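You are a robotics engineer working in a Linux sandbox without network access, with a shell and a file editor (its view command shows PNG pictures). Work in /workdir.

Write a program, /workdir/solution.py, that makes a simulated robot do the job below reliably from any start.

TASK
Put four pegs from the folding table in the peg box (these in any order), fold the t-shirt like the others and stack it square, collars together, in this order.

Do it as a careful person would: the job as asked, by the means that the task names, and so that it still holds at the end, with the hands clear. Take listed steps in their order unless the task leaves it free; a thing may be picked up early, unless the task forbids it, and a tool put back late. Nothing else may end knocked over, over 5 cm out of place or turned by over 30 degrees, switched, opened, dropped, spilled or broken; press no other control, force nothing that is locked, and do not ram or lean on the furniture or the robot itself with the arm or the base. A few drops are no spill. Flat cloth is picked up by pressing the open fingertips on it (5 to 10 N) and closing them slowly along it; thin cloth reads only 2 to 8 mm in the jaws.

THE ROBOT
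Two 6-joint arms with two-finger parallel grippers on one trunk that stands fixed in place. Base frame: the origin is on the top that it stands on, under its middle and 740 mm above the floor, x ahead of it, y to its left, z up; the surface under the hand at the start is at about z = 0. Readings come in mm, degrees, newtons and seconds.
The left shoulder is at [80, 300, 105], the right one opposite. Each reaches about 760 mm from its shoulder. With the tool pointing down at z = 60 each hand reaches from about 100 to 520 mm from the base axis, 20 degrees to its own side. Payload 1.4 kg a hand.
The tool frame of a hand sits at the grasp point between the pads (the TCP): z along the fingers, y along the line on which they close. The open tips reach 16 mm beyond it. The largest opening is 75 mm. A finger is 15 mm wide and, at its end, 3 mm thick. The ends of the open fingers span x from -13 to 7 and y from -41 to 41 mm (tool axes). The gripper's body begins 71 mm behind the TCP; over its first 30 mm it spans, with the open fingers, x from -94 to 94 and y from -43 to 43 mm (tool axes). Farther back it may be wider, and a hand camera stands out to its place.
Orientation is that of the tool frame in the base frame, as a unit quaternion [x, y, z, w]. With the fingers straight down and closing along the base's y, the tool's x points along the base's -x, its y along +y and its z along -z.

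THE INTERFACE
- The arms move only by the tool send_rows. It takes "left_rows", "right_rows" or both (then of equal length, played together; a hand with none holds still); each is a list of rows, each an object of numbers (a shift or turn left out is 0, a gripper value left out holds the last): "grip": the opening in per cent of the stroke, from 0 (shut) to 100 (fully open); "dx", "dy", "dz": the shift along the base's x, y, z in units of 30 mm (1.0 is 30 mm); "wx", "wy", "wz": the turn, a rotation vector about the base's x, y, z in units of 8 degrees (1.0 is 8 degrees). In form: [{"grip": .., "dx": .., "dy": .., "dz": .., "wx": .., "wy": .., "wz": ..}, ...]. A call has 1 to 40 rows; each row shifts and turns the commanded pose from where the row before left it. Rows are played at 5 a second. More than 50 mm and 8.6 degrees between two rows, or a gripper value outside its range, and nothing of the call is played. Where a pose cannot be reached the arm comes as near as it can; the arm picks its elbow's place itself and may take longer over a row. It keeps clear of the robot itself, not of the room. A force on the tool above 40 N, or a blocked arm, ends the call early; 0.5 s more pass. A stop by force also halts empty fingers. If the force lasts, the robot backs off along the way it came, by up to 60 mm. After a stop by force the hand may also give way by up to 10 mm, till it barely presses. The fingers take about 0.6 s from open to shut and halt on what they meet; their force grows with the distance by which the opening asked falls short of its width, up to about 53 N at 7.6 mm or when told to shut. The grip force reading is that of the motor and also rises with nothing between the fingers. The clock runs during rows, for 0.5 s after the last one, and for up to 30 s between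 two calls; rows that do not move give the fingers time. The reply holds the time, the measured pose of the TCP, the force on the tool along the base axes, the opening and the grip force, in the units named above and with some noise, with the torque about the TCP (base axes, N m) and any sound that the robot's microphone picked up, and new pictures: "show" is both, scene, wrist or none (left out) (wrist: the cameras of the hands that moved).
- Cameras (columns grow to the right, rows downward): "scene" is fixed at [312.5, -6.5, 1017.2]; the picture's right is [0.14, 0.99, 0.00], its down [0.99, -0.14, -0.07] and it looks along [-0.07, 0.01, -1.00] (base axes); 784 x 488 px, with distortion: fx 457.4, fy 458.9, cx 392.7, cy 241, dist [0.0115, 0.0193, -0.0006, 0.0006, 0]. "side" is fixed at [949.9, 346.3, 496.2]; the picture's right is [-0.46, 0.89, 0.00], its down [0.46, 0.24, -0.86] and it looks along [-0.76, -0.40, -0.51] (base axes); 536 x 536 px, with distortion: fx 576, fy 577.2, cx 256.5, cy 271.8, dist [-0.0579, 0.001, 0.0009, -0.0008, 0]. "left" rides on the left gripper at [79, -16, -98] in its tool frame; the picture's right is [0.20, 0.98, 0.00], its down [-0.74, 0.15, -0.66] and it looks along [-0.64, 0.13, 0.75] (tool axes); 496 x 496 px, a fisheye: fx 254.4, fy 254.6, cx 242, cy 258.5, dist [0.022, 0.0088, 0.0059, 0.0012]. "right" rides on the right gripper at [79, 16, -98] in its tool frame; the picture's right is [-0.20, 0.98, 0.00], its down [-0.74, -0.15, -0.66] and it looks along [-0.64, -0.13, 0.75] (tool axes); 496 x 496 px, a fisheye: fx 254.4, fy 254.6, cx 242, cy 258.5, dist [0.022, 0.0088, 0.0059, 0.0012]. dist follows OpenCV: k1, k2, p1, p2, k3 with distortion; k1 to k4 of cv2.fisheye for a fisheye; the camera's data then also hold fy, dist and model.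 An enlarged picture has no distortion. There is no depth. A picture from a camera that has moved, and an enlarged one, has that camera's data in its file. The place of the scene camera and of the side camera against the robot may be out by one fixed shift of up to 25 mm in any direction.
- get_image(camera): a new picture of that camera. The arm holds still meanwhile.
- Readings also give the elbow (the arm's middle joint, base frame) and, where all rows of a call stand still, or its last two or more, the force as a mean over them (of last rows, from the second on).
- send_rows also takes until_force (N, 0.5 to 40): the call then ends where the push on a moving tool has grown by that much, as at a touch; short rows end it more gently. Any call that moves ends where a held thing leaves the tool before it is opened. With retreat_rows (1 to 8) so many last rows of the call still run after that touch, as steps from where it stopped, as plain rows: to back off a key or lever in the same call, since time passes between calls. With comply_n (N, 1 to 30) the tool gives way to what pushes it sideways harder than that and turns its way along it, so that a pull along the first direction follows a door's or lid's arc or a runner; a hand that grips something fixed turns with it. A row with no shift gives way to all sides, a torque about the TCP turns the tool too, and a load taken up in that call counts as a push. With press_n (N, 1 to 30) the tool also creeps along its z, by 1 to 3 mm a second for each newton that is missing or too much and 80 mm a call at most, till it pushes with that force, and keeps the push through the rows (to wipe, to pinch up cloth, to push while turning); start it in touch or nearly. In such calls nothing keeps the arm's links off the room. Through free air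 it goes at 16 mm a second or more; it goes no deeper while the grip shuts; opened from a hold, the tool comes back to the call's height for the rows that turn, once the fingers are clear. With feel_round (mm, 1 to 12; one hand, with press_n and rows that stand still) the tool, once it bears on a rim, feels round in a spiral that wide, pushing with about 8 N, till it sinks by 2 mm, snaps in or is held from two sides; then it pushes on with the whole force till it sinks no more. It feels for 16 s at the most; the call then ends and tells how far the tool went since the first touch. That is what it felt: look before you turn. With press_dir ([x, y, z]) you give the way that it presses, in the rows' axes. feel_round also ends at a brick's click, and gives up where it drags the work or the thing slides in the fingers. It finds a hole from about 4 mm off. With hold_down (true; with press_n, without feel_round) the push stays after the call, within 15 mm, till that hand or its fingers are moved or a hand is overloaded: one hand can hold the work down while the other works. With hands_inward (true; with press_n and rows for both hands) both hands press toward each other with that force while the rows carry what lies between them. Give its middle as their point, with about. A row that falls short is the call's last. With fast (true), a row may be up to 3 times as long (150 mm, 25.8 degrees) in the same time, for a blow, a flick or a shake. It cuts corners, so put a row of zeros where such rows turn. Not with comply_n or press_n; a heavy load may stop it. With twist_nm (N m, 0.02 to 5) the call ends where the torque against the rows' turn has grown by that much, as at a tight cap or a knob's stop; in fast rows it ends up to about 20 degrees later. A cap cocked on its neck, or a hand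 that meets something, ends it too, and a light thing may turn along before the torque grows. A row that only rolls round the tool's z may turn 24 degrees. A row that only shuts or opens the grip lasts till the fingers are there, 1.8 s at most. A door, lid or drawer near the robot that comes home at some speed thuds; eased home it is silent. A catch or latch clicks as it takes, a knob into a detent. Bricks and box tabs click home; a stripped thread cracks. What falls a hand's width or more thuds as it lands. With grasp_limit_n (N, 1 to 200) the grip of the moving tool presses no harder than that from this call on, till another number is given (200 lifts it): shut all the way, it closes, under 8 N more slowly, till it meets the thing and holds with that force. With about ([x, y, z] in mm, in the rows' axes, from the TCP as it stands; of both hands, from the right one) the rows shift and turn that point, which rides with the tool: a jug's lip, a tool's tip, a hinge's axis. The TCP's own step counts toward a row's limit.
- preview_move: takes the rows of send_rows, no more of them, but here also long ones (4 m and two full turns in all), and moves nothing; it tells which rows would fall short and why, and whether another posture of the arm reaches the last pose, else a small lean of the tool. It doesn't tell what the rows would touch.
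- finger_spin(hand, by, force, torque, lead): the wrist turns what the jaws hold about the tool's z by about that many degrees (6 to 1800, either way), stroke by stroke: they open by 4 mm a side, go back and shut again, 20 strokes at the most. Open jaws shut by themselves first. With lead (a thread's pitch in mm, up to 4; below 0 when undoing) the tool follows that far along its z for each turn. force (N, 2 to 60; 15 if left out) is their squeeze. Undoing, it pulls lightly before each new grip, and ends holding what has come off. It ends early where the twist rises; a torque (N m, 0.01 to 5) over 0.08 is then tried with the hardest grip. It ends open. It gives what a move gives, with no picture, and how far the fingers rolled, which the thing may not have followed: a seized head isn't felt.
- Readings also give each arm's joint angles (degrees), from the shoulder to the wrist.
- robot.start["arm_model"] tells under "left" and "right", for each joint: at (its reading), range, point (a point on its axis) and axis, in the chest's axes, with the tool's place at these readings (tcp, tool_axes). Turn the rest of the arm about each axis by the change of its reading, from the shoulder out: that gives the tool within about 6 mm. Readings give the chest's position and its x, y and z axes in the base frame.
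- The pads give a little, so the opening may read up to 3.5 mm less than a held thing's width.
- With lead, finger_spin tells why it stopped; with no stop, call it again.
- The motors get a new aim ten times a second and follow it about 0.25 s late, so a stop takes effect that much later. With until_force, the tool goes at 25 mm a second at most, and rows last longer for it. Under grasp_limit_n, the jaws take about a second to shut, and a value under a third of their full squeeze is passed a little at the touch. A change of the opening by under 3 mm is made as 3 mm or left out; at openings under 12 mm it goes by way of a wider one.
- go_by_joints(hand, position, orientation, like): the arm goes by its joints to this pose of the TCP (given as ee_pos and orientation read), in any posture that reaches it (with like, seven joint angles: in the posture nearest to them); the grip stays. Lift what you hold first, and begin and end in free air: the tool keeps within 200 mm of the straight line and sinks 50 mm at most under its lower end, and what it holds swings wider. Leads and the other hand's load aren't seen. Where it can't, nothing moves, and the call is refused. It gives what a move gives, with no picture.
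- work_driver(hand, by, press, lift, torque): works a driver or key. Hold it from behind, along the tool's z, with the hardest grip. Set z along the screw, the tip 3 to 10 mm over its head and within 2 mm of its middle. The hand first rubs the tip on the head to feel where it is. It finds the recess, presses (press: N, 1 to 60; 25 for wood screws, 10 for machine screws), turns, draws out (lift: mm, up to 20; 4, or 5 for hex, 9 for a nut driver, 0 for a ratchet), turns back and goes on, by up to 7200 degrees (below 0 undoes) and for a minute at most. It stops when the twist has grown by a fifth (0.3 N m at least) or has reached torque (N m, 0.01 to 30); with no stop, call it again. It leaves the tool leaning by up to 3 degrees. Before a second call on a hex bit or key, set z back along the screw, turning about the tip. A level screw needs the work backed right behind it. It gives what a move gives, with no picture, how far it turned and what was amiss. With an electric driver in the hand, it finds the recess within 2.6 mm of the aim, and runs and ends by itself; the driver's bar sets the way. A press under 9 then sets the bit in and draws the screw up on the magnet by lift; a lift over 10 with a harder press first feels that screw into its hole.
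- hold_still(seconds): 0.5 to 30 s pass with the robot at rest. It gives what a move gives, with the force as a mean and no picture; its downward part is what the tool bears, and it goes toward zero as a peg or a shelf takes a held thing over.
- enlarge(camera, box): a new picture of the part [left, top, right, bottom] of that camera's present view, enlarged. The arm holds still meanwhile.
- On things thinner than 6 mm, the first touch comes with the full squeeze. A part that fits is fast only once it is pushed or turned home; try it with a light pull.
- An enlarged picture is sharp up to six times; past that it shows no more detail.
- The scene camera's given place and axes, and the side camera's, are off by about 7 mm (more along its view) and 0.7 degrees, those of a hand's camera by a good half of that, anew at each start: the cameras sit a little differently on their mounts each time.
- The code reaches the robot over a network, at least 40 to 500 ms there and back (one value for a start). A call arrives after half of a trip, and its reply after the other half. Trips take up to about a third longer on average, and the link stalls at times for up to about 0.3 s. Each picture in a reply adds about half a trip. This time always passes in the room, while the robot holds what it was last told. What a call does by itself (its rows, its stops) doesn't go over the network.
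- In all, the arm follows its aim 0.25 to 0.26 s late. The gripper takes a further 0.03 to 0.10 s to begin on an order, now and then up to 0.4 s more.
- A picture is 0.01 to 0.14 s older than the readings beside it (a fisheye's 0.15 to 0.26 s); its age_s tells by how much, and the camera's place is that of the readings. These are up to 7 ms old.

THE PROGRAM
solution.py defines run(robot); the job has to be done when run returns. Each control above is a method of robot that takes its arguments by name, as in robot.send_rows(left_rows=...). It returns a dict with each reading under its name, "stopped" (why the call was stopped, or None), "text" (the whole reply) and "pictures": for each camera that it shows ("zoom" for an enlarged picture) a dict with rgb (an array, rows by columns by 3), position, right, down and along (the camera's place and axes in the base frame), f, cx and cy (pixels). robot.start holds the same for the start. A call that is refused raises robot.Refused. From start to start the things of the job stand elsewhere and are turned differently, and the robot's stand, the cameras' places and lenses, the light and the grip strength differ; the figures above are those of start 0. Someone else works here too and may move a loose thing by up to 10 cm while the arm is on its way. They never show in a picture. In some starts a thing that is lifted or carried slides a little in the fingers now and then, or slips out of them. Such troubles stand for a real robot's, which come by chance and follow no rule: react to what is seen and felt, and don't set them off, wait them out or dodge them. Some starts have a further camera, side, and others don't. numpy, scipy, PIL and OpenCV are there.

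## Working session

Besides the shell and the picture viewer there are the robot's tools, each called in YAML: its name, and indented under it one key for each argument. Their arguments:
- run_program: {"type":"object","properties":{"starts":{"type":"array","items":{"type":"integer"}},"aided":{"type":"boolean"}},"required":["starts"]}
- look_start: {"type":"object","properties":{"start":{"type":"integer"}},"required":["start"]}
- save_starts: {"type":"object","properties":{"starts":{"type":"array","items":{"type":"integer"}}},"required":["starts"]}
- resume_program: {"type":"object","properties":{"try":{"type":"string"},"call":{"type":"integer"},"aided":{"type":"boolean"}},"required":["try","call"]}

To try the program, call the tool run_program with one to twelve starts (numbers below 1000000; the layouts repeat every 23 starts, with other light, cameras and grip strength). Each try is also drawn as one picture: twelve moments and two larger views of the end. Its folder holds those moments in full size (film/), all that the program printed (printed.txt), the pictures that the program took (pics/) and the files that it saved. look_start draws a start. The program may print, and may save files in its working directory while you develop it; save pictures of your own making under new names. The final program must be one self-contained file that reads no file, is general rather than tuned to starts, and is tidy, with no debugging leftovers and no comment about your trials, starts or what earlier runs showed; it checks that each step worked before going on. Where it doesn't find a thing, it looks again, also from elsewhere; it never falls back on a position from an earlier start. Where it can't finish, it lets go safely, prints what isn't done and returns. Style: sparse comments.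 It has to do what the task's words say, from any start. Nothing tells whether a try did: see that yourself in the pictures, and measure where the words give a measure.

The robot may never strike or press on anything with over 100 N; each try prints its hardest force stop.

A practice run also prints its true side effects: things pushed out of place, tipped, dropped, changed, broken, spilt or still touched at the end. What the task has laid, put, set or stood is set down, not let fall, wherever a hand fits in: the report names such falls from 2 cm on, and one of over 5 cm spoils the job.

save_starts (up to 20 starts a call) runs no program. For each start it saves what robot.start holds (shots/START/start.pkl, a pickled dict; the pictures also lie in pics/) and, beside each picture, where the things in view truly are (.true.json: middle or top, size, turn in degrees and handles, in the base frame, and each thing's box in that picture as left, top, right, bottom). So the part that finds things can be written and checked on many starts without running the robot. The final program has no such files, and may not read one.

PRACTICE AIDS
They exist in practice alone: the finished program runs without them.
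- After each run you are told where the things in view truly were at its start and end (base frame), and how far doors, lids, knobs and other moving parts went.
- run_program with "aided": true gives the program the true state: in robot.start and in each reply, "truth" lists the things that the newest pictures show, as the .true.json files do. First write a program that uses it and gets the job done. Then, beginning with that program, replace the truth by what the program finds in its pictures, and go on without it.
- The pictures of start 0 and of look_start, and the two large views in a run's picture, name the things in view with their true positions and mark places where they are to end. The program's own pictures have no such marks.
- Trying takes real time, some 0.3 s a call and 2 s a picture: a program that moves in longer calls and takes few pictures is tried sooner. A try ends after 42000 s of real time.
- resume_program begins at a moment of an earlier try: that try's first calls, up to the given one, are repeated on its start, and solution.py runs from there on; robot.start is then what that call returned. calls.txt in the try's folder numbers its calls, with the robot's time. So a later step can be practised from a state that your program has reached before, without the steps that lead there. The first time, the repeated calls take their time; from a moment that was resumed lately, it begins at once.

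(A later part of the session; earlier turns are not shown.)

run_program:
  starts: [46,48,49,52,53,59,64,67,50,54,65,68]
  aided: true

```text
start 46: the program ran to its end; ended at 451 s after 303 calls; force stops 0; side effects: none; picture: runs/017_start46/film.png
truly, at the start (base frame, mm): peg middle [189.0, 29.0, 8.0], turned 142.0 degrees; peg box inside top [347.0, -200.0, 5.0], turned 114.0 degrees; peg middle [554.0, -69.0, 8.0], turned -40.0 degrees; peg middle [578.0, 158.0, 8.0], turned -72.0 degrees; peg middle [144.0, -233.0, 8.0], turned -85.0 degrees; blue t-shirt middle [329.0, 135.0, 32.0], its own corners (two of the hem, then the upper outer ends) [[345.0, 146.0, 21.0], [324.0, 149.0, 1.0], [315.0, 74.0, 1.0], [295.0, 238.0, 7.0]], the middle of its top edge [266.0, 134.0, 1.0], 19% lying open; folded yellow t-shirt middle [452.0, 347.0, 31.0], turned 84.0 degrees; folded red t-shirt middle [442.0, 361.0, 10.0], turned 81.0 degrees; peg box middle [347.0, -200.0, 20.0], turned 114.0 degrees
truly, at the end (base frame, mm): peg middle [42.0, -141.0, 13.0], turned -177.0 degrees; peg box inside top [43.0, -121.0, 5.0], turned -179.0 degrees; peg middle [41.0, -102.0, 13.0], turned 1.0 degrees; peg middle [28.0, -118.0, 29.0], turned -131.0 degrees; peg middle [62.0, -128.0, 29.0], turned 53.0 degrees; blue t-shirt middle [219.0, -13.0, 15.0], its own corners (two of the hem, then the upper outer ends) [[138.0, -122.0, 23.0], [158.0, 17.0, 11.0], [177.0, -37.0, 16.0], [188.0, -9.0, 5.0]], the middle of its top edge [204.0, 23.0, 30.0], 26% lying open; folded yellow t-shirt middle [452.0, 347.0, 31.0], turned 84.0 degrees; folded red t-shirt middle [442.0, 361.0, 10.0], turned 81.0 degrees
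time

start 48: the program ran to its end; ended at 537 s after 354 calls; force stops 0; side effects: none; picture: runs/017_start48/film.png
truly, at the start (base frame, mm): peg middle [596.0, 15.0, 8.0], turned -105.0 degrees; peg box inside top [157.0, -148.0, 5.0], turned 161.0 degrees; peg middle [453.0, -97.0, 8.0], turned 24.0 degrees; peg middle [353.0, -66.0, 8.0], turned 59.0 degrees; peg middle [515.0, -178.0, 8.0], turned 97.0 degrees; blue t-shirt middle [387.0, 179.0, 32.0], its own corners (two of the hem, then the upper outer ends) [[401.0, 193.0, 21.0], [380.0, 191.0, 1.0], [391.0, 116.0, 1.0], [327.0, 268.0, 7.0]], the middle of its top edge [328.0, 160.0, 1.0], 19% lying open; folded yellow t-shirt middle [491.0, 451.0, 31.0], turned 87.0 degrees; folded red t-shirt middle [482.0, 463.0, 10.0], turned 84.0 degrees; peg box middle [157.0, -148.0, 20.0], turned 161.0 degrees
truly, at the end (base frame, mm): peg middle [28.0, -142.0, 13.0], turned 0.0 degrees; peg box inside top [27.0, -121.0, 5.0], turned -180.0 degrees; peg middle [19.0, -100.0, 13.0], turned 3.0 degrees; peg middle [10.0, -120.0, 29.0], turned 54.0 degrees; peg middle [53.0, -125.0, 26.0], turned -133.0 degrees; blue t-shirt middle [337.0, 9.0, 13.0], its own corners (two of the hem, then the upper outer ends) [[225.0, -182.0, 2.0], [419.0, 4.0, 1.0], [464.0, 242.0, 3.0], [211.0, -116.0, 1.0]], the middle of its top edge [311.0, 84.0, 21.0], 40% lying open
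time

start 49: the program ran to its end; ended at 469 s after 257 calls; force stops 0; side effects: none; picture: runs/017_start49/film.png
truly, at the start (base frame, mm): peg middle [48.0, -126.0, 8.0], turned -125.0 degrees; peg box inside top [529.0, -313.0, 5.0], turned 118.0 degrees; peg middle [446.0, -174.0, 8.0], turned 176.0 degrees; peg middle [359.0, -321.0, 8.0], turned -109.0 degrees; peg middle [598.0, 89.0, 8.0], turned -99.0 degrees; blue t-shirt middle [323.0, 28.0, 32.0], its own corners (two of the hem, then the upper outer ends) [[342.0, 33.0, 21.0], [323.0, 42.0, 1.0], [294.0, -28.0, 1.0], [318.0, 135.0, 7.0]], the middle of its top edge [262.0, 42.0, 1.0], 19% lying open; folded yellow t-shirt middle [361.0, 296.0, 31.0], turned 74.0 degrees; folded red t-shirt middle [354.0, 307.0, 10.0], turned 72.0 degrees; peg box middle [529.0, -313.0, 20.0], turned 118.0 degrees
truly, at the end (base frame, mm): peg middle [32.0, -122.0, 13.0], turned -169.0 degrees; peg box inside top [31.0, -120.0, 5.0], turned -180.0 degrees; peg middle [30.0, -101.0, 13.0], turned 4.0 degrees; peg middle [11.0, -118.0, 29.0], turned -131.0 degrees; peg middle [55.0, -143.0, 13.0], turned -171.0 degrees; blue t-shirt middle [354.0, -67.0, 14.0], its own corners (two of the hem, then the upper outer ends) [[423.0, -297.0, 33.0], [352.0, -69.0, 22.0], [327.0, 151.0, 11.0], [300.0, -11.0, 16.0]], the middle of its top edge [281.0, 82.0, 23.0], 39% lying open; folded yellow t-shirt middle [371.0, 312.0, 31.0], turned 62.0 degrees; folded red t-shirt middle [358.0, 313.0, 10.0], turned 66.0 degrees
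time

start 52: the program ran to its end; ended at 441 s after 255 calls; force stops 0; side effects: none; picture: runs/017_start52/film.png
truly, at the start (base frame, mm): peg middle [481.0, -453.0, 8.0], turned -8.0 degrees; peg box inside top [330.0, -231.0, 5.0], turned -18.0 degrees; peg middle [535.0, -223.0, 8.0], turned -99.0 degrees; peg middle [570.0, -400.0, 8.0], turned -8.0 degrees; peg middle [287.0, -455.0, 8.0], turned 75.0 degrees; blue t-shirt middle [365.0, -1.0, 32.0], its own corners (two of the hem, then the upper outer ends) [[385.0, 1.0, 21.0], [367.0, 14.0, 1.0], [327.0, -51.0, 1.0], [377.0, 106.0, 7.0]], the middle of its top edge [307.0, 24.0, 1.0], 20% lying open; folded yellow t-shirt middle [395.0, 228.0, 31.0], turned 97.0 degrees; folded red t-shirt middle [381.0, 230.0, 10.0], turned 94.0 degrees; peg box middle [330.0, -231.0, 20.0], turned -18.0 degrees
truly, at the end (base frame, mm): peg middle [36.0, -149.0, 13.0], turned 2.0 degrees; peg box inside top [38.0, -124.0, 5.0], turned 0.0 degrees; peg middle [37.0, -103.0, 13.0], turned 176.0 degrees; peg middle [22.0, -124.0, 29.0], turned 51.0 degrees; peg middle [57.0, -124.0, 29.0], turned 47.0 degrees; blue t-shirt middle [357.0, -115.0, 14.0], its own corners (two of the hem, then the upper outer ends) [[395.0, -11.0, 2.0], [342.0, 107.0, 2.0], [383.0, -169.0, 29.0], [359.0, -302.0, 7.0]], the middle of its top edge [413.0, -243.0, 12.0], 40% lying open
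time

start 53: the program ran to its end; ended at 576 s after 795 calls; force stops 0; side effects: none; picture: runs/017_start53/film.png
truly, at the start (base frame, mm): peg middle [214.0, -38.0, 8.0], turned -163.0 degrees; peg box inside top [325.0, -224.0, 5.0], turned -10.0 degrees; peg middle [546.0, 54.0, 8.0], turned -114.0 degrees; peg middle [175.0, -221.0, 8.0], turned 77.0 degrees; peg middle [485.0, -95.0, 8.0], turned -164.0 degrees; blue t-shirt middle [358.0, 107.0, 32.0], its own corners (two of the hem, then the upper outer ends) [[374.0, 118.0, 21.0], [353.0, 120.0, 1.0], [347.0, 45.0, 1.0], [319.0, 207.0, 7.0]], the middle of its top edge [296.0, 101.0, 1.0], 20% lying open; peg box middle [325.0, -224.0, 20.0], turned -10.0 degrees; folded yellow t-shirt middle [416.0, 447.0, 31.0], turned 90.0 degrees; folded red t-shirt middle [405.0, 455.0, 10.0], turned 88.0 degrees
truly, at the end (base frame, mm): peg middle [33.0, -135.0, 13.0], turned -3.0 degrees; peg box inside top [31.0, -118.0, 5.0], turned 1.0 degrees; peg middle [28.0, -98.0, 13.0], turned -180.0 degrees; peg middle [15.0, -121.0, 29.0], turned -127.0 degrees; peg middle [47.0, -122.0, 29.0], turned -134.0 degrees; blue t-shirt middle [286.0, -128.0, 20.0], its own corners (two of the hem, then the upper outer ends) [[414.0, -45.0, 2.0], [341.0, -76.0, 36.0], [292.0, -73.0, 25.0], [377.0, -71.0, 1.0]], the middle of its top edge [237.0, -37.0, 24.0], 25% lying open; folded yellow t-shirt middle [410.0, 430.0, 31.0], turned 94.0 degrees; folded red t-shirt middle [396.0, 431.0, 10.0], turned 92.0 degrees
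time

start 59: the program ran to its end; ended at 671 s after 380 calls; force stops 6, the hardest at 40 N; side effects: none; picture: runs/017_start59/film.png
truly, at the start (base frame, mm): peg middle [561.0, 28.0, 8.0], turned -163.0 degrees; peg box inside top [453.0, -420.0, 5.0], turned 73.0 degrees; peg middle [218.0, -246.0, 8.0], turned 29.0 degrees; peg middle [251.0, -353.0, 8.0], turned -21.0 degrees; peg middle [149.0, -409.0, 8.0], turned 160.0 degrees; blue t-shirt middle [420.0, -86.0, 32.0], its own corners (two of the hem, then the upper outer ends) [[438.0, -80.0, 21.0], [419.0, -72.0, 1.0], [393.0, -143.0, 1.0], [410.0, 20.0, 7.0]], the middle of its top edge [358.0, -74.0, 1.0], 20% lying open; folded yellow t-shirt middle [367.0, 257.0, 31.0], turned 86.0 degrees; folded red t-shirt middle [357.0, 269.0, 10.0], turned 83.0 degrees; peg box middle [453.0, -420.0, 20.0], turned 73.0 degrees
truly, at the end (base frame, mm): peg middle [18.0, -146.0, 13.0], turned -172.0 degrees; peg box inside top [18.0, -122.0, 5.0], turned 3.0 degrees; peg middle [17.0, -105.0, 13.0], turned 5.0 degrees; peg middle [-6.0, -133.0, 29.0], turned 52.0 degrees; peg middle [33.0, -124.0, 29.0], turned 54.0 degrees; blue t-shirt middle [389.0, -185.0, 18.0], its own corners (two of the hem, then the upper outer ends) [[299.0, -92.0, 5.0], [409.0, -162.0, 21.0], [426.0, -149.0, 24.0], [289.0, -23.0, 14.0]], the middle of its top edge [464.0, -140.0, 2.0], 34% lying open
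time

start 64: the program ran to its end; ended at 577 s after 306 calls; force stops 0; side effects: line tee is still touched; picture: runs/017_start64/film.png
truly, at the start (base frame, mm): peg middle [258.0, -232.0, 8.0], turned -55.0 degrees; peg box inside top [398.0, -243.0, 5.0], turned 11.0 degrees; peg middle [179.0, -170.0, 8.0], turned -61.0 degrees; peg middle [447.0, 170.0, 8.0], turned -54.0 degrees; peg middle [418.0, -62.0, 8.0], turned -117.0 degrees; blue t-shirt middle [267.0, 164.0, 32.0], its own corners (two of the hem, then the upper outer ends) [[279.0, 179.0, 21.0], [258.0, 176.0, 1.0], [274.0, 102.0, 1.0], [202.0, 250.0, 7.0]], the middle of its top edge [208.0, 142.0, 1.0], 20% lying open; peg box middle [398.0, -243.0, 20.0], turned 11.0 degrees; folded yellow t-shirt middle [314.0, 374.0, 31.0], turned 92.0 degrees; folded red t-shirt middle [302.0, 381.0, 10.0], turned 90.0 degrees
truly, at the end (base frame, mm): peg middle [-1.0, -107.0, 13.0], turned 9.0 degrees; peg box inside top [1.0, -127.0, 5.0], turned 8.0 degrees; peg middle [6.0, -146.0, 13.0], turned -170.0 degrees; peg middle [21.0, -121.0, 29.0], turned -124.0 degrees; peg middle [-14.0, -128.0, 29.0], turned 56.0 degrees; blue t-shirt middle [172.0, -24.0, 14.0], its own corners (two of the hem, then the upper outer ends) [[99.0, -108.0, 4.0], [154.0, 85.0, 13.0], [141.0, -56.0, 19.0], [160.0, 2.0, 14.0]], the middle of its top edge [49.0, -43.0, 2.0], 29% lying open; folded yellow t-shirt middle [326.0, 359.0, 31.0], turned 89.0 degrees; folded red t-shirt middle [316.0, 367.0, 10.0], turned 86.0 degrees
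time

start 67: the program ran to its end; ended at 452 s after 306 calls; force stops 1, the hardest at 40 N; side effects: none; picture: runs/017_start67/film.png
truly, at the start (base frame, mm): peg middle [49.0, -122.0, 8.0], turned 69.0 degrees; peg box inside top [464.0, -279.0, 5.0], turned -151.0 degrees; peg middle [605.0, -342.0, 8.0], turned 108.0 degrees; peg middle [278.0, -205.0, 8.0], turned 60.0 degrees; peg middle [299.0, -89.0, 8.0], turned -47.0 degrees; blue t-shirt middle [418.0, 51.0, 32.0], its own corners (two of the hem, then the upper outer ends) [[437.0, 53.0, 21.0], [420.0, 66.0, 1.0], [380.0, 1.0, 1.0], [430.0, 158.0, 7.0]], the middle of its top edge [360.0, 76.0, 1.0], 19% lying open; folded yellow t-shirt middle [469.0, 274.0, 31.0], turned 111.0 degrees; folded red t-shirt middle [456.0, 276.0, 10.0], turned 108.0 degrees; peg box middle [464.0, -279.0, 20.0], turned -151.0 degrees
truly, at the end (base frame, mm): peg middle [38.0, -138.0, 13.0], turned 2.0 degrees; peg box inside top [34.0, -117.0, 5.0], turned 180.0 degrees; peg middle [38.0, -91.0, 13.0], turned 0.0 degrees; peg middle [17.0, -113.0, 29.0], turned -129.0 degrees; peg middle [54.0, -114.0, 29.0], turned 47.0 degrees; blue t-shirt middle [332.0, -65.0, 13.0], its own corners (two of the hem, then the upper outer ends) [[459.0, -312.0, 10.0], [261.0, -89.0, 27.0], [313.0, 171.0, 15.0], [314.0, -84.0, 1.0]], the middle of its top edge [302.0, 71.0, 5.0], 35% lying open
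time

start 50: the program ran to its end; ended at 575 s after 306 calls; force stops 1, the hardest at 40 N; side effects: none; picture: runs/017_start50/film.png
truly, at the start (base frame, mm): peg middle [287.0, -275.0, 8.0], turned 127.0 degrees; peg box inside top [248.0, 8.0, 5.0], turned 121.0 degrees; peg middle [490.0, -218.0, 8.0], turned -20.0 degrees; peg middle [422.0, 99.0, 8.0], turned -76.0 degrees; peg middle [391.0, -265.0, 8.0], turned -149.0 degrees; blue t-shirt middle [465.0, -107.0, 33.0], its own corners (two of the hem, then the upper outer ends) [[474.0, -125.0, 21.0], [479.0, -104.0, 1.0], [405.0, -90.0, 1.0], [569.0, -79.0, 7.0]], the middle of its top edge [467.0, -44.0, 1.0], 20% lying open; peg box middle [248.0, 8.0, 20.0], turned 121.0 degrees; folded yellow t-shirt middle [681.0, -121.0, 31.0], turned -20.0 degrees; folded red t-shirt middle [689.0, -115.0, 10.0], turned -23.0 degrees
truly, at the end (base frame, mm): peg middle [34.0, 105.0, 13.0], turned 0.0 degrees; peg box inside top [34.0, 124.0, 5.0], turned 179.0 degrees; peg middle [33.0, 141.0, 13.0], turned -2.0 degrees; peg middle [11.0, 126.0, 29.0], turned -131.0 degrees; peg middle [44.0, 126.0, 29.0], turned 48.0 degrees; blue t-shirt middle [235.0, 33.0, 11.0], its own corners (two of the hem, then the upper outer ends) [[358.0, 43.0, 2.0], [249.0, 230.0, 4.0], [323.0, 53.0, 17.0], [138.0, -190.0, 4.0]], the middle of its top edge [283.0, -4.0, 11.0], 48% lying open
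time

start 54: the program ran to its end; ended at 189 s after 105 calls; force stops 0; side effects: none; picture: runs/017_start54/film.png
truly, at the start (base frame, mm): peg middle [180.0, -117.0, 8.0], turned -127.0 degrees; peg box inside top [182.0, 40.0, 5.0], turned 23.0 degrees; peg middle [229.0, 241.0, 8.0], turned -106.0 degrees; peg middle [304.0, -251.0, 8.0], turned -21.0 degrees; peg middle [537.0, -281.0, 8.0], turned -81.0 degrees; blue t-shirt middle [489.0, -122.0, 32.0], its own corners (two of the hem, then the upper outer ends) [[498.0, -139.0, 21.0], [502.0, -118.0, 1.0], [427.0, -108.0, 1.0], [591.0, -90.0, 7.0]], the middle of its top edge [487.0, -60.0, 1.0], 19% lying open; peg box middle [182.0, 40.0, 20.0], turned 23.0 degrees; folded yellow t-shirt middle [710.0, -77.0, 31.0], turned -30.0 degrees; folded red t-shirt middle [717.0, -73.0, 10.0], turned -33.0 degrees
truly, at the end (base frame, mm): peg middle [177.0, 58.0, 13.0], turned -157.0 degrees; peg box inside top [182.0, 40.0, 5.0], turned 23.0 degrees; peg middle [186.0, 19.0, 13.0], turned -157.0 degrees; peg middle [192.0, 51.0, 29.0], turned 71.0 degrees; peg middle [537.0, -281.0, 8.0], turned -81.0 degrees; blue t-shirt middle [489.0, -122.0, 32.0], its own corners (two of the hem, then the upper outer ends) [[498.0, -139.0, 21.0], [502.0, -118.0, 1.0], [427.0, -108.0, 1.0], [591.0, -90.0, 7.0]], the middle of its top edge [487.0, -60.0, 1.0], 19% lying open; folded yellow t-shirt middle [710.0, -77.0, 31.0], turned -30.0 degrees; folded red t-shirt middle [717.0, -73.0, 10.0], turned -33.0 degrees; peg box middle [182.0, 40.0, 20.0], turned 23.0 degrees
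only 3 of the four pegs are in the box
TypeError('Value after * must be an iterable, not NoneType')

start 65: the program ran to its end; ended at 613 s after 334 calls; force stops 0; side effects: none; picture: runs/017_start65/film.png
truly, at the start (base frame, mm): peg middle [143.0, -108.0, 8.0], turned 178.0 degrees; peg box inside top [147.0, 118.0, 5.0], turned -162.0 degrees; peg middle [314.0, -187.0, 8.0], turned 67.0 degrees; peg middle [453.0, 156.0, 8.0], turned -123.0 degrees; peg middle [116.0, -190.0, 8.0], turned -109.0 degrees; blue t-shirt middle [460.0, -86.0, 32.0], its own corners (two of the hem, then the upper outer ends) [[474.0, -100.0, 21.0], [472.0, -79.0, 1.0], [397.0, -88.0, 1.0], [550.0, -29.0, 7.0]], the middle of its top edge [443.0, -26.0, 1.0], 20% lying open; peg box middle [147.0, 118.0, 20.0], turned -162.0 degrees; folded yellow t-shirt middle [720.0, -133.0, 31.0], turned 11.0 degrees; folded red t-shirt middle [719.0, -119.0, 10.0], turned 9.0 degrees
truly, at the end (base frame, mm): peg middle [41.0, 139.0, 13.0], turned -180.0 degrees; peg box inside top [34.0, 121.0, 5.0], turned 180.0 degrees; peg middle [35.0, 97.0, 13.0], turned -180.0 degrees; peg middle [56.0, 121.0, 29.0], turned -132.0 degrees; peg middle [19.0, 123.0, 29.0], turned 47.0 degrees; blue t-shirt middle [197.0, -1.0, 31.0], its own corners (two of the hem, then the upper outer ends) [[243.0, 44.0, 2.0], [237.0, -62.0, 2.0], [196.0, -32.0, 27.0], [178.0, 43.0, 1.0]], the middle of its top edge [279.0, -8.0, 4.0], 15% lying open
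time

start 68: the program ran to its end; ended at 416 s after 198 calls; force stops 0; side effects: none; picture: runs/017_start68/film.png
truly, at the start (base frame, mm): peg middle [191.0, -172.0, 8.0], turned -173.0 degrees; peg box inside top [352.0, 116.0, 5.0], turned 68.0 degrees; peg middle [428.0, -258.0, 8.0], turned 67.0 degrees; peg middle [146.0, -58.0, 8.0], turned -62.0 degrees; peg middle [240.0, -12.0, 8.0], turned 116.0 degrees; blue t-shirt middle [447.0, -51.0, 32.0], its own corners (two of the hem, then the upper outer ends) [[461.0, -65.0, 21.0], [459.0, -44.0, 1.0], [384.0, -55.0, 1.0], [536.0, 8.0, 7.0]], the middle of its top edge [428.0, 8.0, 1.0], 19% lying open; peg box middle [352.0, 116.0, 20.0], turned 68.0 degrees; folded yellow t-shirt middle [681.0, -71.0, 31.0], turned 29.0 degrees; folded red t-shirt middle [686.0, -59.0, 10.0], turned 26.0 degrees
truly, at the end (base frame, mm): peg middle [46.0, 102.0, 13.0], turned -1.0 degrees; peg box inside top [42.0, 125.0, 5.0], turned -1.0 degrees; peg middle [48.0, 137.0, 13.0], turned 179.0 degrees; peg middle [22.0, 120.0, 29.0], turned 50.0 degrees; peg middle [62.0, 124.0, 29.0], turned 46.0 degrees; blue t-shirt middle [300.0, 29.0, 9.0], its own corners (two of the hem, then the upper outer ends) [[420.0, -144.0, 2.0], [257.0, -198.0, 10.0], [398.0, 79.0, 7.0], [393.0, 187.0, 4.0]], the middle of its top edge [244.0, 229.0, 13.0], 54% lying open
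time
```

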